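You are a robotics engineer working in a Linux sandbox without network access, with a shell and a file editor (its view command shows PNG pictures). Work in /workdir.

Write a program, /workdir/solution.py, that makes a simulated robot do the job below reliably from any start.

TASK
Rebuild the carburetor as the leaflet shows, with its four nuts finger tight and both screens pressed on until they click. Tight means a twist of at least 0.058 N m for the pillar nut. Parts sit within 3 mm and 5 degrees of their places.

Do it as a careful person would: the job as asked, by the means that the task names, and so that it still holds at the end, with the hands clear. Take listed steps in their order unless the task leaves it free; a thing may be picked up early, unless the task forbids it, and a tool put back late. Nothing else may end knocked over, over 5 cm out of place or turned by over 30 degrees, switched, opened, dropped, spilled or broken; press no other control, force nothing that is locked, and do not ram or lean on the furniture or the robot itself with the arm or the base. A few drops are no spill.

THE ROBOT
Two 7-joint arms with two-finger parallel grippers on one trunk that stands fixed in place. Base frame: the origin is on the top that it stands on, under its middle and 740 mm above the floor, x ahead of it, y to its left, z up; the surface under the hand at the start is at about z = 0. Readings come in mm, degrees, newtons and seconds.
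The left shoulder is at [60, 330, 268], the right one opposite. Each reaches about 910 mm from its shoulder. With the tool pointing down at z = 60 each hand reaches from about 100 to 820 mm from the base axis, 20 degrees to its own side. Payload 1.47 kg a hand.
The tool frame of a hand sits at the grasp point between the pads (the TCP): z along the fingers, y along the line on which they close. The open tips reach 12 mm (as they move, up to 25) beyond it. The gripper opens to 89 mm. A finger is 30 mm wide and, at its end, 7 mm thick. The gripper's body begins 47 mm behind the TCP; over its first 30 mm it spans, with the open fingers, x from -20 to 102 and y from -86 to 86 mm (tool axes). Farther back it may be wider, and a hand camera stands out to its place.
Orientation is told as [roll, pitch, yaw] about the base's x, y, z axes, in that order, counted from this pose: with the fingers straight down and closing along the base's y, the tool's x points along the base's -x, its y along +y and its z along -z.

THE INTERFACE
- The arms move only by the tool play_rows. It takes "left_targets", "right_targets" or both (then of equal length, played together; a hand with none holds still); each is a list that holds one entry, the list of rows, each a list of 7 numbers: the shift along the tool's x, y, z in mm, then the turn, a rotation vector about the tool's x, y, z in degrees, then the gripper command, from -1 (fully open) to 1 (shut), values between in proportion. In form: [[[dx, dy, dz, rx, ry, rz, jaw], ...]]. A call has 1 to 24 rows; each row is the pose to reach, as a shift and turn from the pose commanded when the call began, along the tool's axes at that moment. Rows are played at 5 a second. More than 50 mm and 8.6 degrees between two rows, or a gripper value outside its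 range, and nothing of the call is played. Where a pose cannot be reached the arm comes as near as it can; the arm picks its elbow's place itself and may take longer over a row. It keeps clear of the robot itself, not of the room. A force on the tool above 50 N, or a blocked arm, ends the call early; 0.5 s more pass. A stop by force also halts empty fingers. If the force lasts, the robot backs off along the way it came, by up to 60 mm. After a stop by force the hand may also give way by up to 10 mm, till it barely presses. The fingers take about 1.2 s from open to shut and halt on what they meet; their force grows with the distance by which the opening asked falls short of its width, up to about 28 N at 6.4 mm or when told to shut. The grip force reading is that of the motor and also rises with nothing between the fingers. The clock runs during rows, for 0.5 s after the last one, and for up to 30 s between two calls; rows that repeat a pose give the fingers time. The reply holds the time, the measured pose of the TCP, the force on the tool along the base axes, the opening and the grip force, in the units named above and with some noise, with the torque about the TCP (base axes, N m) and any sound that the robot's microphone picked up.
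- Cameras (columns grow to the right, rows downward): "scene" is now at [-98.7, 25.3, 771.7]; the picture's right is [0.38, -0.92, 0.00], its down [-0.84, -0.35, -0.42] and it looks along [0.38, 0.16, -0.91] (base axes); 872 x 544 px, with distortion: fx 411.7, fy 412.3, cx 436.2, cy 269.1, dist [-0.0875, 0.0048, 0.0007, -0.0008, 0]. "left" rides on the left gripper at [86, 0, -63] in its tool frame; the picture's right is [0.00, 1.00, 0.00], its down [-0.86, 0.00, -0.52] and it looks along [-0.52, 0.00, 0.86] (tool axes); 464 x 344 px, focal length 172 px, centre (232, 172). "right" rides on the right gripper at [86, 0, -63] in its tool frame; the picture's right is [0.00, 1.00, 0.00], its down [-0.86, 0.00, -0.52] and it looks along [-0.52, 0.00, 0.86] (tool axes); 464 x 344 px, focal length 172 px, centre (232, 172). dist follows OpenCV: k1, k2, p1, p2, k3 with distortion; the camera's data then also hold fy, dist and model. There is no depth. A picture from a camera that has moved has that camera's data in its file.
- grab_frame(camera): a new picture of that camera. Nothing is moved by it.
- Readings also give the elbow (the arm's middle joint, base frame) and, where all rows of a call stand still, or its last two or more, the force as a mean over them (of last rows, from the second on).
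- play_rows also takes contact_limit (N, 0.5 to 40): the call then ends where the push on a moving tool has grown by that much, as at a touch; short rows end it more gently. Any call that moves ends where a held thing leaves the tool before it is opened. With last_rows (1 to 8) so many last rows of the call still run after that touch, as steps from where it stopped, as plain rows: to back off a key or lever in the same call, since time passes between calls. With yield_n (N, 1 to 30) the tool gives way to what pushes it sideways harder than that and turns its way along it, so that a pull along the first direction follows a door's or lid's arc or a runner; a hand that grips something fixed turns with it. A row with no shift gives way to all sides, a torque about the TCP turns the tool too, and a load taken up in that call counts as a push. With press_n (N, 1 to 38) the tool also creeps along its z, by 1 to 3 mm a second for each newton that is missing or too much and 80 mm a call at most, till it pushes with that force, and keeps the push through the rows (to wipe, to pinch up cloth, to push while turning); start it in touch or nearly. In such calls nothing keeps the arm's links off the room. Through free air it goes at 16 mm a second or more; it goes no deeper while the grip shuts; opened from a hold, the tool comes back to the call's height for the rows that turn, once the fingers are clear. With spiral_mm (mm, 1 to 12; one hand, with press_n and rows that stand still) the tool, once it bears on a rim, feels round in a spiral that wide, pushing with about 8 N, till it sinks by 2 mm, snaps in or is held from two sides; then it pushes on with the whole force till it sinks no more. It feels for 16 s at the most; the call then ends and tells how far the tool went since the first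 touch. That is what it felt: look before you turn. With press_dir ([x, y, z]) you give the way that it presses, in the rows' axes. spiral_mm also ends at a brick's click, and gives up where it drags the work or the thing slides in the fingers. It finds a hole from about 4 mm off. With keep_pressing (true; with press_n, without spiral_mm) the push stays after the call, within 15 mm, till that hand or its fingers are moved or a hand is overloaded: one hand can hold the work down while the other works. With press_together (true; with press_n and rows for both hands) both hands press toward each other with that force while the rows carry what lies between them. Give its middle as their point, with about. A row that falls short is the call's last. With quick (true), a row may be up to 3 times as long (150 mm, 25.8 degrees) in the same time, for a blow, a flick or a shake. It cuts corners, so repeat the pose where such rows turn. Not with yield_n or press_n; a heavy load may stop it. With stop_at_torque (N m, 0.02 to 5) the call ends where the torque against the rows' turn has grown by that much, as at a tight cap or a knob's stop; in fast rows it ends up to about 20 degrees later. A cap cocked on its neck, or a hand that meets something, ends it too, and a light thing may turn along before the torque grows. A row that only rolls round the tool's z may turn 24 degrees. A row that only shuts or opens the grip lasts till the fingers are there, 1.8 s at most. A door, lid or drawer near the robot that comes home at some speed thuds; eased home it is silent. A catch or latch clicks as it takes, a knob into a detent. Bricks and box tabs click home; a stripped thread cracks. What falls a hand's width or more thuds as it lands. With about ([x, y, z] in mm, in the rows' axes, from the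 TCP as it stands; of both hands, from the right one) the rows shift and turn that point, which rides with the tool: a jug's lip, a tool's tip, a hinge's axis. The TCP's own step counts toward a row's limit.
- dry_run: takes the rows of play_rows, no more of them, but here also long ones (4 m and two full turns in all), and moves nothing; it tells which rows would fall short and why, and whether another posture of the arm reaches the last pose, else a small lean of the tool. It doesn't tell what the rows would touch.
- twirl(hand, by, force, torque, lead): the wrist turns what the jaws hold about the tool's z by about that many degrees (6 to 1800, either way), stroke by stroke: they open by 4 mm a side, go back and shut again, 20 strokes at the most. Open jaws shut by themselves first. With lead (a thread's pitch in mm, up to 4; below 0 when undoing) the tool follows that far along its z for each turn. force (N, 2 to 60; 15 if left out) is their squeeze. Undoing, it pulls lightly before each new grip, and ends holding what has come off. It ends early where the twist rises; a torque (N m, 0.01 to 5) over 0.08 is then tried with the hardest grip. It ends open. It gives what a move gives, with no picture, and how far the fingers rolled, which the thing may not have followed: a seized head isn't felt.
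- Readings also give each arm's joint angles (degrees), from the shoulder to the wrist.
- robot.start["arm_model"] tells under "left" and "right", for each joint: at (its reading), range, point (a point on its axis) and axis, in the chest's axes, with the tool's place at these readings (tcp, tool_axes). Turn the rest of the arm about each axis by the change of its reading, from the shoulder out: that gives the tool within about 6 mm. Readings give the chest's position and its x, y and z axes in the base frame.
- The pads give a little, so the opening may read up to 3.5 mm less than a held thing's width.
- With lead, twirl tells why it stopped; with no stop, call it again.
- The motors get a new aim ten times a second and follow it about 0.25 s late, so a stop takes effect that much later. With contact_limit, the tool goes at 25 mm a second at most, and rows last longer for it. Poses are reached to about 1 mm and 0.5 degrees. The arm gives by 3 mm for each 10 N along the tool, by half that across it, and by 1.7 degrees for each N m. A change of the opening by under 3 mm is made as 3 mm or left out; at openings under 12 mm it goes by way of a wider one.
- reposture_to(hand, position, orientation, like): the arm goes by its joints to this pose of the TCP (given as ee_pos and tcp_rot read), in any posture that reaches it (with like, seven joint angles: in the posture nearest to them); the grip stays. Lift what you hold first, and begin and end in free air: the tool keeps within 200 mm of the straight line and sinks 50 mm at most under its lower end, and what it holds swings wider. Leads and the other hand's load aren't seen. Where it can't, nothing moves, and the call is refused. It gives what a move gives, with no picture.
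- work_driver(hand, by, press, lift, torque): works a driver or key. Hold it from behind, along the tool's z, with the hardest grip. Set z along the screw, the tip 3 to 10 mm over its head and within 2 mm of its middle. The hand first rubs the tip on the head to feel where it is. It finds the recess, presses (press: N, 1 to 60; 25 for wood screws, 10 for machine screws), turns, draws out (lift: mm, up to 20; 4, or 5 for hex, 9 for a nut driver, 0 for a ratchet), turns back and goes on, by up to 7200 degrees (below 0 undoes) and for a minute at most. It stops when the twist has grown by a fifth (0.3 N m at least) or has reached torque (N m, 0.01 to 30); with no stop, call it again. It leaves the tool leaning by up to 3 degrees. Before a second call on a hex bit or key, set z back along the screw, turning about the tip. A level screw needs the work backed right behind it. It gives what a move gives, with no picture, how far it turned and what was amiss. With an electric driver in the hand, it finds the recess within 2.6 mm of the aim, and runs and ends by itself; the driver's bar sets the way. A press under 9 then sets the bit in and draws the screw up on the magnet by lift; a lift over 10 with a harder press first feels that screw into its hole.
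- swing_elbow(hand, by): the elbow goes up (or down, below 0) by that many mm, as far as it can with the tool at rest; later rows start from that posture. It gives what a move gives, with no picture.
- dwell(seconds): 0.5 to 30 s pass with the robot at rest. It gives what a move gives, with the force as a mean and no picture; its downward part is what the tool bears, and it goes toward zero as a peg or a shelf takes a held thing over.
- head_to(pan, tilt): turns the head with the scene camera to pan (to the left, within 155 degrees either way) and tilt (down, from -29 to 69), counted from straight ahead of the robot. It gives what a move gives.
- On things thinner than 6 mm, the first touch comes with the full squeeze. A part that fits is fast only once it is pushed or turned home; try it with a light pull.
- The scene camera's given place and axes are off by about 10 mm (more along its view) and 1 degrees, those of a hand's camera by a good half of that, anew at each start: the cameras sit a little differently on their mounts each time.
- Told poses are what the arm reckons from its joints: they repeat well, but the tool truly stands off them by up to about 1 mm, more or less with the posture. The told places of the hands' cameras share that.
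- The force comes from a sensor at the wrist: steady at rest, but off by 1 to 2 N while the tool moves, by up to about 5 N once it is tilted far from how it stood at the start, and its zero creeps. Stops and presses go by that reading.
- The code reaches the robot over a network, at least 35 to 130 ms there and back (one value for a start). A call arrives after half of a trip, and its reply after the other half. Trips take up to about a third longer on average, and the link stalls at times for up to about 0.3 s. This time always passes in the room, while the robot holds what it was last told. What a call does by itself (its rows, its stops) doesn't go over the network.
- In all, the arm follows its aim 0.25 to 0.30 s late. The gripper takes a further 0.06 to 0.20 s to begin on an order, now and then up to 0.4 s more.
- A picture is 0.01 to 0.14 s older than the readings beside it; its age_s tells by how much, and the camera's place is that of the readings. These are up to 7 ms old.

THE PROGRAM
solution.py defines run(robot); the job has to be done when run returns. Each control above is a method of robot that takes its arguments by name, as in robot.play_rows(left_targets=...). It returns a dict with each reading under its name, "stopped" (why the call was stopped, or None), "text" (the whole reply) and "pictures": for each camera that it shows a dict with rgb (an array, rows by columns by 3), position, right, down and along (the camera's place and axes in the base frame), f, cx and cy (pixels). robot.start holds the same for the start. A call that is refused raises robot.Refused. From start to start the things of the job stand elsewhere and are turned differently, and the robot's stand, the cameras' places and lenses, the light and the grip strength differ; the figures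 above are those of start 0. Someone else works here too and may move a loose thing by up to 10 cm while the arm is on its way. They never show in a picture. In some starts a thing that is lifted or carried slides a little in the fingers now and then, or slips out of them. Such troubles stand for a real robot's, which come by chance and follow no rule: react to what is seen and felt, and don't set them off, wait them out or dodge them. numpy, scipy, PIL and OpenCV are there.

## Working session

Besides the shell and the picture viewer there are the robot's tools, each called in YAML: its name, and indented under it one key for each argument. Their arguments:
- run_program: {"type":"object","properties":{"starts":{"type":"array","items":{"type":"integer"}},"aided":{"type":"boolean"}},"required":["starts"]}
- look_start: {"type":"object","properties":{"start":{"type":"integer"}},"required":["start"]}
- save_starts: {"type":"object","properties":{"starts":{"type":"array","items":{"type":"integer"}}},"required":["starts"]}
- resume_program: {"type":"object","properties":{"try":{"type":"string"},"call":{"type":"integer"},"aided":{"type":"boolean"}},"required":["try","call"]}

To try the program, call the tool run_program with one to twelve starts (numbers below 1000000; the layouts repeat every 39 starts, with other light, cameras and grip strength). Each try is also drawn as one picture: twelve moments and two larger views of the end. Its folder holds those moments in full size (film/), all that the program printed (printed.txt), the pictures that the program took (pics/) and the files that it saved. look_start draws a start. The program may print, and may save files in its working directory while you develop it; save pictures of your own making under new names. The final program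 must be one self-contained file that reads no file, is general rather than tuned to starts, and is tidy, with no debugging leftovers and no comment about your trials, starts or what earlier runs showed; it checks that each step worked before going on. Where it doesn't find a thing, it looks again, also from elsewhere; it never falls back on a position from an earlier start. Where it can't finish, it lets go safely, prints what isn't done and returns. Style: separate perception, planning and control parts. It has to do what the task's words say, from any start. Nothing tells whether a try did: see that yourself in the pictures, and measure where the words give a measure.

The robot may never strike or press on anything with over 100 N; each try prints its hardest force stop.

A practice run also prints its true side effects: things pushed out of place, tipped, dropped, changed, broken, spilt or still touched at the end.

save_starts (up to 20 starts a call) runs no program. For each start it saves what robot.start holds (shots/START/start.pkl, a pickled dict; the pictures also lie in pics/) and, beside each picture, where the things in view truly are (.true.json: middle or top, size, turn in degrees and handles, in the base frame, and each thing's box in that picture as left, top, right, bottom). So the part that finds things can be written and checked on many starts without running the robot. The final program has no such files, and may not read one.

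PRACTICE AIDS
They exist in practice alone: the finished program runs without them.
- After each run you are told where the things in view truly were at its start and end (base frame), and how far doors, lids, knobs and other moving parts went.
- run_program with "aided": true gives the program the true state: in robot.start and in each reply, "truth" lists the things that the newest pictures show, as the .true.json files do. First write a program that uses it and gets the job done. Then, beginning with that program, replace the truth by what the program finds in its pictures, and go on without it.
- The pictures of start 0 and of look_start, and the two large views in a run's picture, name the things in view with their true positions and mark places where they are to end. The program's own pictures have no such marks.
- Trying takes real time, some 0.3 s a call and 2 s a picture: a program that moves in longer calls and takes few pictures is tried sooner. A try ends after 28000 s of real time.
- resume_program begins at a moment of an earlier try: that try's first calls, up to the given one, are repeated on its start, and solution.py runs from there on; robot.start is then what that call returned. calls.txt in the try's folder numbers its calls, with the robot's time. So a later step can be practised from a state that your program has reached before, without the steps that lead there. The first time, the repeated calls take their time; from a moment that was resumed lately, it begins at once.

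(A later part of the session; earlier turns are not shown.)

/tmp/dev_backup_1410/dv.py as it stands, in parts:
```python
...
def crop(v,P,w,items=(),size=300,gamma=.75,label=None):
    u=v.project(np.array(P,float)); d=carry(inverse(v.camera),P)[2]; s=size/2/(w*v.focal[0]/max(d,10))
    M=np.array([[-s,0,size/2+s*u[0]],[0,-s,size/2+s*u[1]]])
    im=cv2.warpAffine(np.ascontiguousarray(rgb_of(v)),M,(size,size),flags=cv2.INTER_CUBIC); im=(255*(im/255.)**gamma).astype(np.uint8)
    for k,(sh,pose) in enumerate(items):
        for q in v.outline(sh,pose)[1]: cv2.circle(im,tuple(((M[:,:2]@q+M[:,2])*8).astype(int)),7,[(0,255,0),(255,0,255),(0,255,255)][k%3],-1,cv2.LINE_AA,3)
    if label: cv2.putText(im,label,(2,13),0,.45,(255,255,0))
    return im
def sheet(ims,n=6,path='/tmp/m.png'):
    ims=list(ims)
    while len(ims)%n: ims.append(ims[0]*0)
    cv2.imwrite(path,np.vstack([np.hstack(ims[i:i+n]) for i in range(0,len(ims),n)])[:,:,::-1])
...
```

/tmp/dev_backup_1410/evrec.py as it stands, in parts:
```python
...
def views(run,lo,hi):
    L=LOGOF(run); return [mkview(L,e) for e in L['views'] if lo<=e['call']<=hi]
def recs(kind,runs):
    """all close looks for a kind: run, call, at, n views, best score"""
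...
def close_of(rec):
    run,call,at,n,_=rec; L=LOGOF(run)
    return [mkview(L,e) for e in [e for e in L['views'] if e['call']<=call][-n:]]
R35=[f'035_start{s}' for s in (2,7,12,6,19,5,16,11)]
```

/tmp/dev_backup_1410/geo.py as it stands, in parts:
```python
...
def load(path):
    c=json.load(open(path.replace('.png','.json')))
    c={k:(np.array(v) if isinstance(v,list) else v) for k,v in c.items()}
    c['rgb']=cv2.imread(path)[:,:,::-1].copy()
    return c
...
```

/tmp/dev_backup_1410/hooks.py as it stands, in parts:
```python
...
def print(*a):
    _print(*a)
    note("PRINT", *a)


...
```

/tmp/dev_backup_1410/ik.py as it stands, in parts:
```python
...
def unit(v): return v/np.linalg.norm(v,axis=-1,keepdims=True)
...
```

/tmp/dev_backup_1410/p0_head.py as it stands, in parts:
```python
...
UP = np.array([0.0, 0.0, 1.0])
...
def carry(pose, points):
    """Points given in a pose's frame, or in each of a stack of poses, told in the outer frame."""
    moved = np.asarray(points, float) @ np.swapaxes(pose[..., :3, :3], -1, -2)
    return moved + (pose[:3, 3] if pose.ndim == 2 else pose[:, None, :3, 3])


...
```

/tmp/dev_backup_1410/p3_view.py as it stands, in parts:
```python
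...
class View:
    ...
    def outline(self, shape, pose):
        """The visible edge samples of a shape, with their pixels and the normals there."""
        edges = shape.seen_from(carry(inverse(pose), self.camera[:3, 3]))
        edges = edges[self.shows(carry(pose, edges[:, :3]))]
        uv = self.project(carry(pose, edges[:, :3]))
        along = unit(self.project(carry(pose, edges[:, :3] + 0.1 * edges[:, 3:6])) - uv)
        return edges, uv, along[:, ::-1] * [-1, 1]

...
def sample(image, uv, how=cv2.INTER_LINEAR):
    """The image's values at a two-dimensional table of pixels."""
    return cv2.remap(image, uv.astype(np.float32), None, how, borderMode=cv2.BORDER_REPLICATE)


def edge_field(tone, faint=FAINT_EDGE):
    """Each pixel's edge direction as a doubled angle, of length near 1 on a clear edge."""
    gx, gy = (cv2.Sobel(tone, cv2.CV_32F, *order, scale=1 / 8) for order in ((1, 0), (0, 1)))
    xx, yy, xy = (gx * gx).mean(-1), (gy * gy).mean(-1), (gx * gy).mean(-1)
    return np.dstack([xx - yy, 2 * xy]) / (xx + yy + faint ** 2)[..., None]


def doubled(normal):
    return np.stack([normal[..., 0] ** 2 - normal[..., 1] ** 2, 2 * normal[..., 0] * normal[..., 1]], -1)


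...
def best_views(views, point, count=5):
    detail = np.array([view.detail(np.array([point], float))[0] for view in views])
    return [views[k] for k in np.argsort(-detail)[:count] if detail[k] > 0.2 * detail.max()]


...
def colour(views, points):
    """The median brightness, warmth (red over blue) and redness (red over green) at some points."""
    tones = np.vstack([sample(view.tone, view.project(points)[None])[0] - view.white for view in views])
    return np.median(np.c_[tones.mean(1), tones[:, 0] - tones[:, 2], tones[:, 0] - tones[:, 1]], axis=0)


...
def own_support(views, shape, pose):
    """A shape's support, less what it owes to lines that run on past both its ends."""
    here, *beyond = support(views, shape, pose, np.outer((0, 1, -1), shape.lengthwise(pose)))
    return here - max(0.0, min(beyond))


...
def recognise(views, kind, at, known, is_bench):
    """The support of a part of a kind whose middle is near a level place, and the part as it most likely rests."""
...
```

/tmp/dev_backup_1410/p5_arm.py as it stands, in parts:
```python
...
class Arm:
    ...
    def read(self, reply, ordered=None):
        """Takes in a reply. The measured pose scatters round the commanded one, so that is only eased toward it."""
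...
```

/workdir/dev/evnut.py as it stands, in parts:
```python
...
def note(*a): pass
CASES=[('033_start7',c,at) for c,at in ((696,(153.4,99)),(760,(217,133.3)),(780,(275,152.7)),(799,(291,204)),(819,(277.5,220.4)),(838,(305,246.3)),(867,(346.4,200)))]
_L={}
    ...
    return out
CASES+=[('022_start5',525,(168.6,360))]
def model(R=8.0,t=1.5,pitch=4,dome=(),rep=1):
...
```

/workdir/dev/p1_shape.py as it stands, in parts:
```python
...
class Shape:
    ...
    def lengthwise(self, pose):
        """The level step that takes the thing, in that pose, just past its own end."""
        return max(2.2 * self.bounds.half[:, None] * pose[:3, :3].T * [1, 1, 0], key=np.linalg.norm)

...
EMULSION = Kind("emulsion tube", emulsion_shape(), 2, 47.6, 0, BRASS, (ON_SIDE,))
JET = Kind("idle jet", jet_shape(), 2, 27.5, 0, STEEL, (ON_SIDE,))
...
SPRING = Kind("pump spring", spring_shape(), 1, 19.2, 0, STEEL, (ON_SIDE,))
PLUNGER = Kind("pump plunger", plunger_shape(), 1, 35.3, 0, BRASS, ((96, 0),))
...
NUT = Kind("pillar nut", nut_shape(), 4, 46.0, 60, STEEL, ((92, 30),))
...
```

View /tmp/m.png

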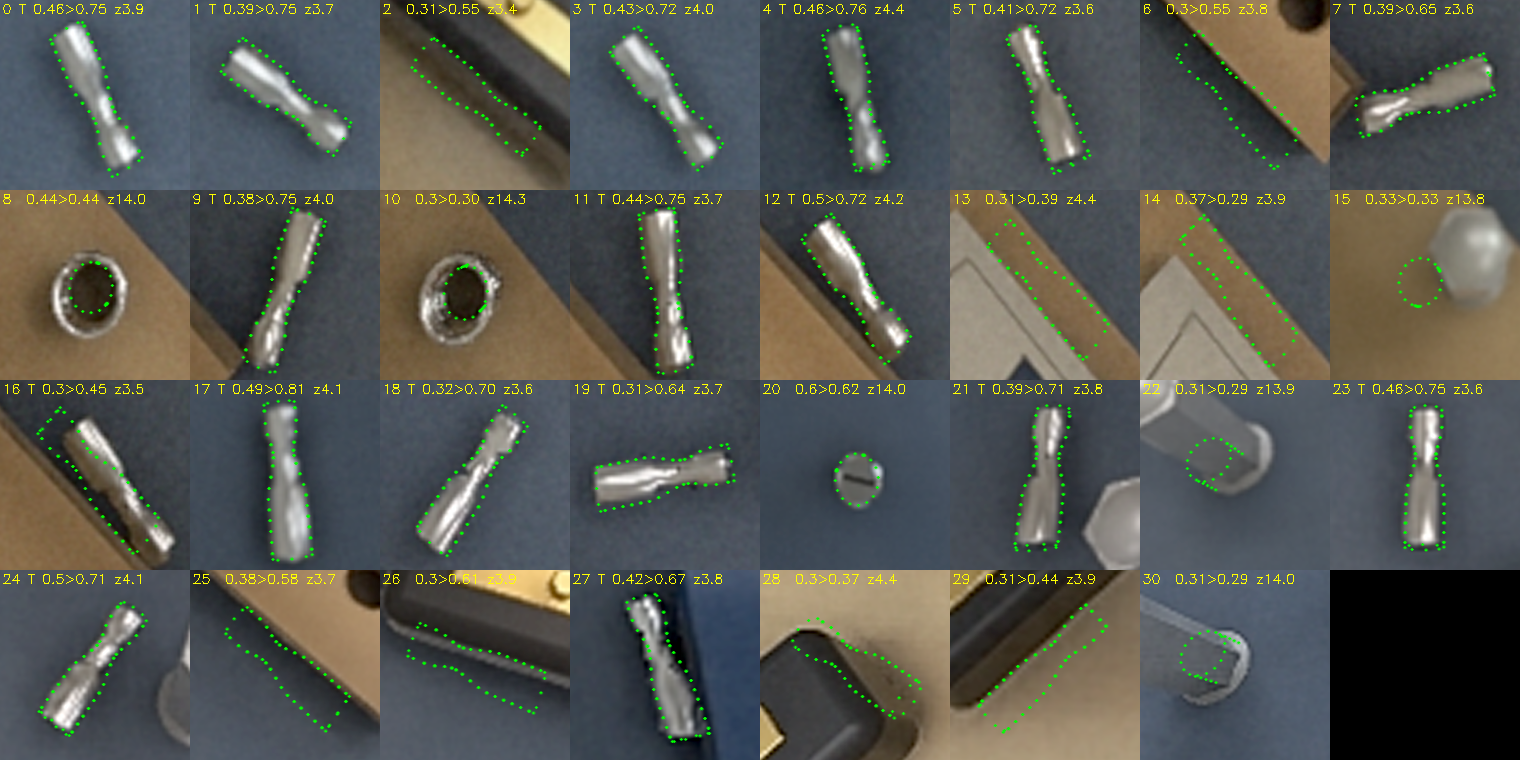

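```bash
cd /workdir/dev; cat > /tmp/a.py <<'E'
exec(open('evrec.py').read())
J=pickle.load(open('/tmp/jets.pkl','rb')); F=pickle.load(open('/tmp/jetfits.pkl','rb'))
TRUE=[0,1,3,4,5,7,9,11,12,16,17,18,19,21,23,24,27]
def contrasts(views, shape, pose):
    core=carry(pose,shape.core); along=shape.lengthwise(pose); across=np.cross(UP,unit(along))*(2*shape.radius+1)
    inside=colour(views,core)
    return np.array([np.linalg.norm((colour(views,core+step)-inside)*[1,1.5,0]) for step in (along,-along,across,-across)])
for i,(r,f) in enumerate(zip(J,F)):
    if f and not f[1]:
        V=close_of(r); print(i,'T' if i in TRUE else ' ',contrasts(V,JET.shape.fallen,f[0]),colour(V,carry(f[0],JET.shape.core)))
print('emulsion')
ims=[]
R=recs('emulsion tube',R35)
R=[r for r in R if r[4]>0.3]
print(len(R))
for i,r in enumerate(R[:40]):
    V=close_of(r); v=best_views(V,(*r[2],4),1) or V
    s,p=recognise(V,EMULSION,np.array(r[2]),[],lambda p:True)
    c=np.sort(contrasts(V,p.shape,p.pose)) if p and not p.upright else [0,0]
    ims.append(crop(v[0],p.middle if p else (*r[2],4),35,[(p.shape,p.pose)] if p else [],size=190,label=f"{i} {r[4]}>{s:.2f} c{c[0]:.2f} {c[1]:.2f}"))
sheet(ims,8)
E
time python3 - < /tmp/a.py
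```

```text
0 T [0.62 0.53 0.67 0.61] [-0.09  0.    0.01]
1 T [0.67 0.52 0.62 0.64] [-0.09 -0.    0.01]
2   [0.15 0.33 0.69 0.52] [-1.11  0.19  0.09]
3 T [0.64 0.56 0.64 0.6 ] [-0.12 -0.    0.01]
4 T [0.61 0.58 0.69 0.65] [-0.25  0.02  0.01]
5 T [0.55 0.64 0.59 0.63] [-0.03 -0.03 -0.01]
6   [0.47 0.09 1.15 0.36] [-0.9  -0.23 -0.09]
7 T [0.58 0.61 0.73 0.64] [-0.07 -0.    0.  ]
9 T [0.68 0.68 0.84 0.7 ] [-0.04  0.01  0.  ]
11 T [0.71 0.54 0.82 0.66] [-0.08  0.02  0.02]
12 T [0.67 0.46 0.53 0.6 ] [-0.19  0.03  0.02]
13   [0.06 0.07 0.93 0.57] [-0.35  0.33  0.15]
14   [0.03 0.03 0.96 0.59] [-0.29  0.35  0.15]
16 T [0.57 0.56 0.58 0.57] [-0.72  0.12  0.07]
17 T [0.72 0.73 0.75 0.81] [-0.34  0.01  0.  ]
18 T [0.75 0.63 0.67 0.77] [ 0.02 -0.04 -0.  ]
19 T [0.73 0.88 0.63 0.7 ] [-0.03 -0.03 -0.01]
21 T [0.58 0.6  0.63 0.62] [-0.21 -0.02 -0.  ]
23 T [0.57 0.6  0.6  0.65] [-0.09 -0.02 -0.  ]
24 T [0.51 0.57 0.67 0.64] [-0.13 -0.03 -0.  ]
25   [0.52 0.05 1.14 0.38] [-1.01 -0.2  -0.09]
26   [0.28 0.09 0.29 0.33] [-0.86 -0.21 -0.08]
27 T [1.04 0.61 0.89 0.77] [-0.3  0.   0. ]
28   [0.74 0.61 0.45 0.49] [-0.89  0.36  0.14]
29   [0.44 0.04 0.36 0.48] [-0.54  0.33  0.13]
emulsion
14
real	0m9.809s
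user	0m8.999s
sys	0m0.776s
```

View /tmp/m.png

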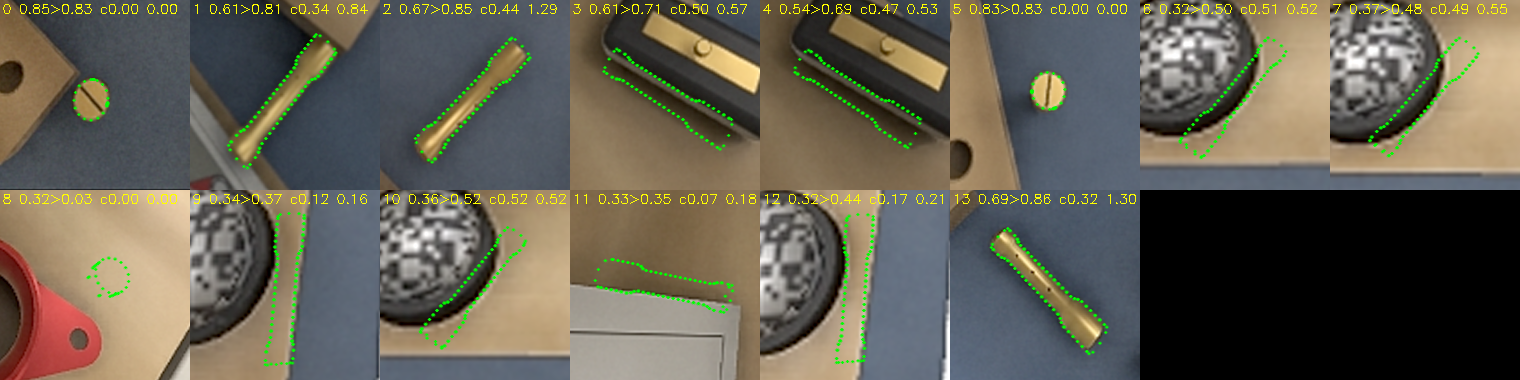

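```bash
cd /workdir/dev; cat > /tmp/a.py <<'E'
exec(open('evrec.py').read())
J=pickle.load(open('/tmp/jets.pkl','rb')); F=pickle.load(open('/tmp/jetfits.pkl','rb'))
TRUE=[0,1,3,4,5,7,9,11,12,16,17,18,19,21,23,24,27]
def flanks(views, shape, pose, faint):
    tot=np.zeros(2); n=np.zeros(2)
    across=np.cross(UP,unit(shape.lengthwise(pose)))
    for v in views:
        g=edge_field(v.tone,faint)
        edges,uv,normal=v.outline(shape,pose)
        s=(sample(g,uv[None])[0]*doubled(normal)).sum(1)
        side=(carry(pose,edges[:,:3])-carry(pose,shape.bounds.middle))@across>0
        for k,m in enumerate((side,~side)): tot[k]+=s[m].sum(); n[k]+=m.sum()
    return np.sort(tot/np.maximum(n,1))
def rep(tag,V,shape,pose): print(tag,*[flanks(V,shape,pose,f) for f in (0.025,0.05,0.08)], round(own_support(V,shape,pose),2))
for i,(r,f) in enumerate(zip(J,F)):
    if f and not f[1]: rep(f"{i:2} {'T' if i in TRUE else ' '}",close_of(r),JET.shape.fallen,f[0])
for kind in (EMULSION,NUT,PLUNGER,SPRING):
  print(kind.name)
  R=[r for r in recs(kind.name,R35+['033_start7','022_start13','022_start5']) if r[4]>0.3]; ims=[]
  for i,r in enumerate(R[:24]):
    V=close_of(r); v=best_views(V,(*r[2],4),1) or V
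    s,p=recognise(V,kind,np.array(r[2]),[],lambda p:True)
    if p and not p.upright:
        rep(f"{i:2}",V,p.shape,p.pose)
        ims.append(crop(v[0],p.middle,35,[(p.shape,p.pose)],size=150,label=f"{i} {s:.2f} {flanks(V,p.shape,p.pose,0.05)[0]:.2f}"))
  if kind is not EMULSION: pickle.dump(ims,open(f'/tmp/ims_{kind.name[-3:]}.pkl','wb'))
sheet(sum((pickle.load(open(f'/tmp/ims_{k}.pkl','rb')) for k in ('nut','ger','ing')),[]),10)
E
time python3 - < /tmp/a.py
```

```text
 0 T [0.73 0.77] [0.69 0.72] [0.63 0.64] 0.75
 1 T [0.7 0.8] [0.63 0.74] [0.55 0.66] 0.75
 2   [0.55 0.65] [0.46 0.6 ] [0.36 0.52] 0.55
 3 T [0.64 0.81] [0.58 0.76] [0.52 0.69] 0.72
 4 T [0.75 0.78] [0.71 0.74] [0.65 0.68] 0.76
 5 T [0.71 0.74] [0.66 0.69] [0.6  0.62] 0.72
 6   [0.49 0.68] [0.33 0.61] [0.2  0.53] 0.55
 7 T [0.6 0.7] [0.56 0.65] [0.51 0.59] 0.65
 9 T [0.71 0.79] [0.68 0.76] [0.62 0.72] 0.75
11 T [0.71 0.79] [0.68 0.74] [0.63 0.66] 0.75
12 T [0.71 0.73] [0.69 0.7 ] [0.64 0.67] 0.72
13   [0.45 0.61] [0.32 0.54] [0.23 0.47] 0.39
14   [0.37 0.6 ] [0.31 0.49] [0.26 0.38] 0.29
16 T [0.48 0.55] [0.43 0.51] [0.38 0.47] 0.45
17 T [0.81 0.81] [0.78 0.78] [0.73 0.73] 0.81
18 T [0.69 0.71] [0.64 0.66] [0.58 0.6 ] 0.7
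19 T [0.59 0.68] [0.52 0.62] [0.46 0.55] 0.64
21 T [0.68 0.75] [0.63 0.71] [0.56 0.65] 0.71
23 T [0.73 0.77] [0.66 0.71] [0.58 0.64] 0.75
24 T [0.67 0.75] [0.6 0.7] [0.54 0.63] 0.71
25   [0.5  0.69] [0.31 0.64] [0.18 0.57] 0.58
26   [0.54 0.68] [0.34 0.63] [0.2  0.56] 0.61
27 T [0.72 0.73] [0.7  0.72] [0.66 0.69] 0.67
28   [0.24 0.49] [0.16 0.37] [0.11 0.26] 0.37
29   [0.38 0.58] [0.28 0.56] [0.23 0.52] 0.44
emulsion tube
 1 [0.8  0.82] [0.72 0.78] [0.62 0.72] 0.81
 2 [0.84 0.86] [0.73 0.8 ] [0.59 0.7 ] 0.85
 3 [0.66 0.75] [0.51 0.71] [0.35 0.64] 0.71
 4 [0.66 0.73] [0.51 0.67] [0.34 0.6 ] 0.69
 6 [0.5 0.5] [0.43 0.46] [0.38 0.39] 0.5
 7 [0.42 0.55] [0.39 0.48] [0.38 0.41] 0.48
 9 [0.4 0.7] [0.31 0.64] [0.26 0.56] 0.37
10 [0.52 0.52] [0.44 0.48] [0.38 0.42] 0.52
11 [0.18 0.52] [0.07 0.43] [0.03 0.36] 0.35
12 [0.39 0.68] [0.32 0.59] [0.27 0.5 ] 0.44
13 [0.84 0.87] [0.79 0.82] [0.71 0.72] 0.86
pillar nut
 1 [0.53 0.59] [0.45 0.53] [0.36 0.45] 0.56
 2 [0.62 0.63] [0.49 0.53] [0.36 0.43] 0.61
 3 [0.68 0.72] [0.6  0.63] [0.51 0.53] 0.69
 4 [0.68 0.69] [0.6 0.6] [0.5 0.5] 0.68
 5 [0.73 0.74] [0.66 0.67] [0.55 0.57] 0.72
 6 [0.65 0.74] [0.59 0.67] [0.51 0.57] 0.68
 7 [0.69 0.73] [0.62 0.66] [0.53 0.56] 0.71
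 8 [0.67 0.68] [0.63 0.64] [0.56 0.56] 0.66
 9 [0.28 0.4 ] [0.23 0.34] [0.19 0.28] 0.34
11 [0.14 0.3 ] [0.07 0.28] [0.03 0.25] 0.22
12 [0.13 0.27] [0.07 0.21] [0.04 0.17] 0.17
14 [0.31 0.34] [0.17 0.24] [0.1  0.18] 0.33
16 [0.53 0.56] [0.44 0.5 ] [0.36 0.43] 0.55
18 [0.51 0.56] [0.44 0.5 ] [0.36 0.43] 0.54
pump plunger
 0 [0.57 0.7 ] [0.52 0.65] [0.45 0.58] 0.63
 1 [0.65 0.7 ] [0.63 0.65] [0.57 0.59] 0.67
pump spring
 0 [0.21 0.26] [0.18 0.22] [0.15 0.17] 0.44
 1 [0.41 0.53] [0.3  0.52] [0.22 0.5 ] 0.47
 2 [0.08 0.47] [0.06 0.39] [0.04 0.31] 0.31
 3 [0.08 0.6 ] [0.03 0.55] [0.01 0.5 ] 0.33
 4 [0.   0.36] [-0.    0.33] [0.   0.29] 0.46
 5 [0.32 0.36] [0.18 0.33] [0.1  0.29] 0.47
 7 [0.36 0.57] [0.26 0.56] [0.2  0.54] 0.49
real	0m27.060s
user	0m25.989s
sys	0m1.000s
```

View /tmp/m.png

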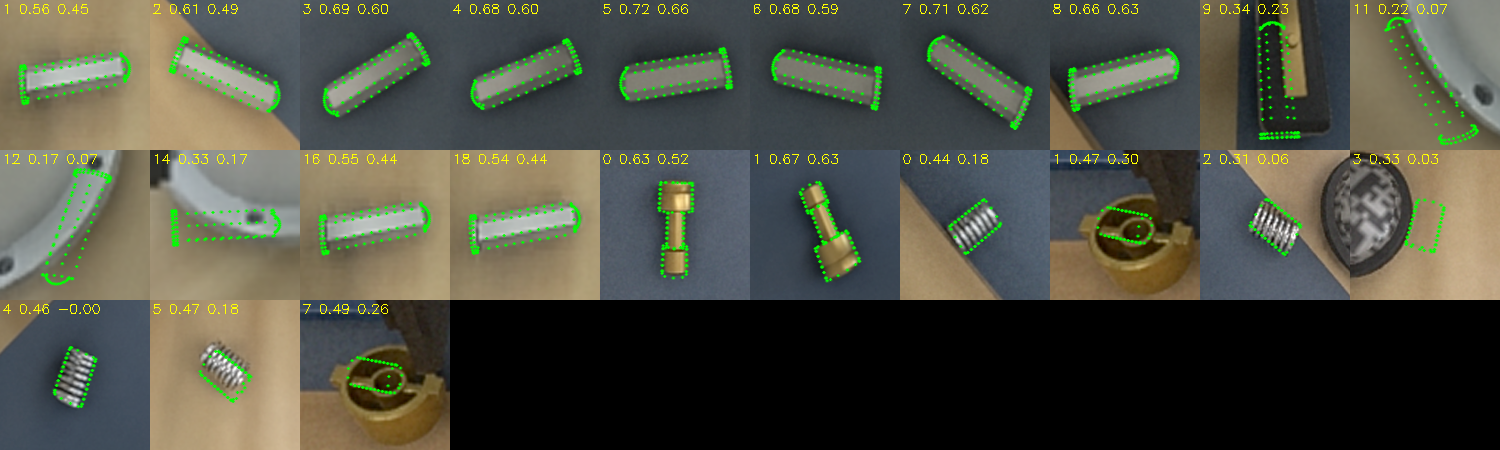

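```bash
cd /workdir/dev; cat > /tmp/a.py <<'E'
exec(open('evrec.py').read())
ims=[]
for run,lo,hi,at in (('035_start2',777,830,(545,356,20)),('035_start5',566,733,(474,245,25)),('035_start12',1001,1100,(461,525,25)),('035_start16',207,300,(474,197,46)),('035_start11',360,700,(298,433,132))):
    V=views(run,lo,hi); B=best_views(V,at,6)
    print(run,len(V),[v.call for v in B])
    row=[crop(v,at,65,size=240,label=f"{run} {v.call}") for v in B]
    ims+=row+[row[0]*0]*(6-len(row))
sheet(ims,6)
E
time python3 - < /tmp/a.py
```

```text
035_start2 21 [801, 797, 793, 795, 799, 805]
035_start5 67 [589, 733, 616, 579, 731, 577]
035_start12 46 [1012, 1014, 1005, 1036]
035_start16 44 [219, 223, 291, 215, 213, 287]
035_start11 166 [692, 473, 558, 363, 365, 377]
real	0m5.574s
user	0m4.646s
sys	0m0.902s
```

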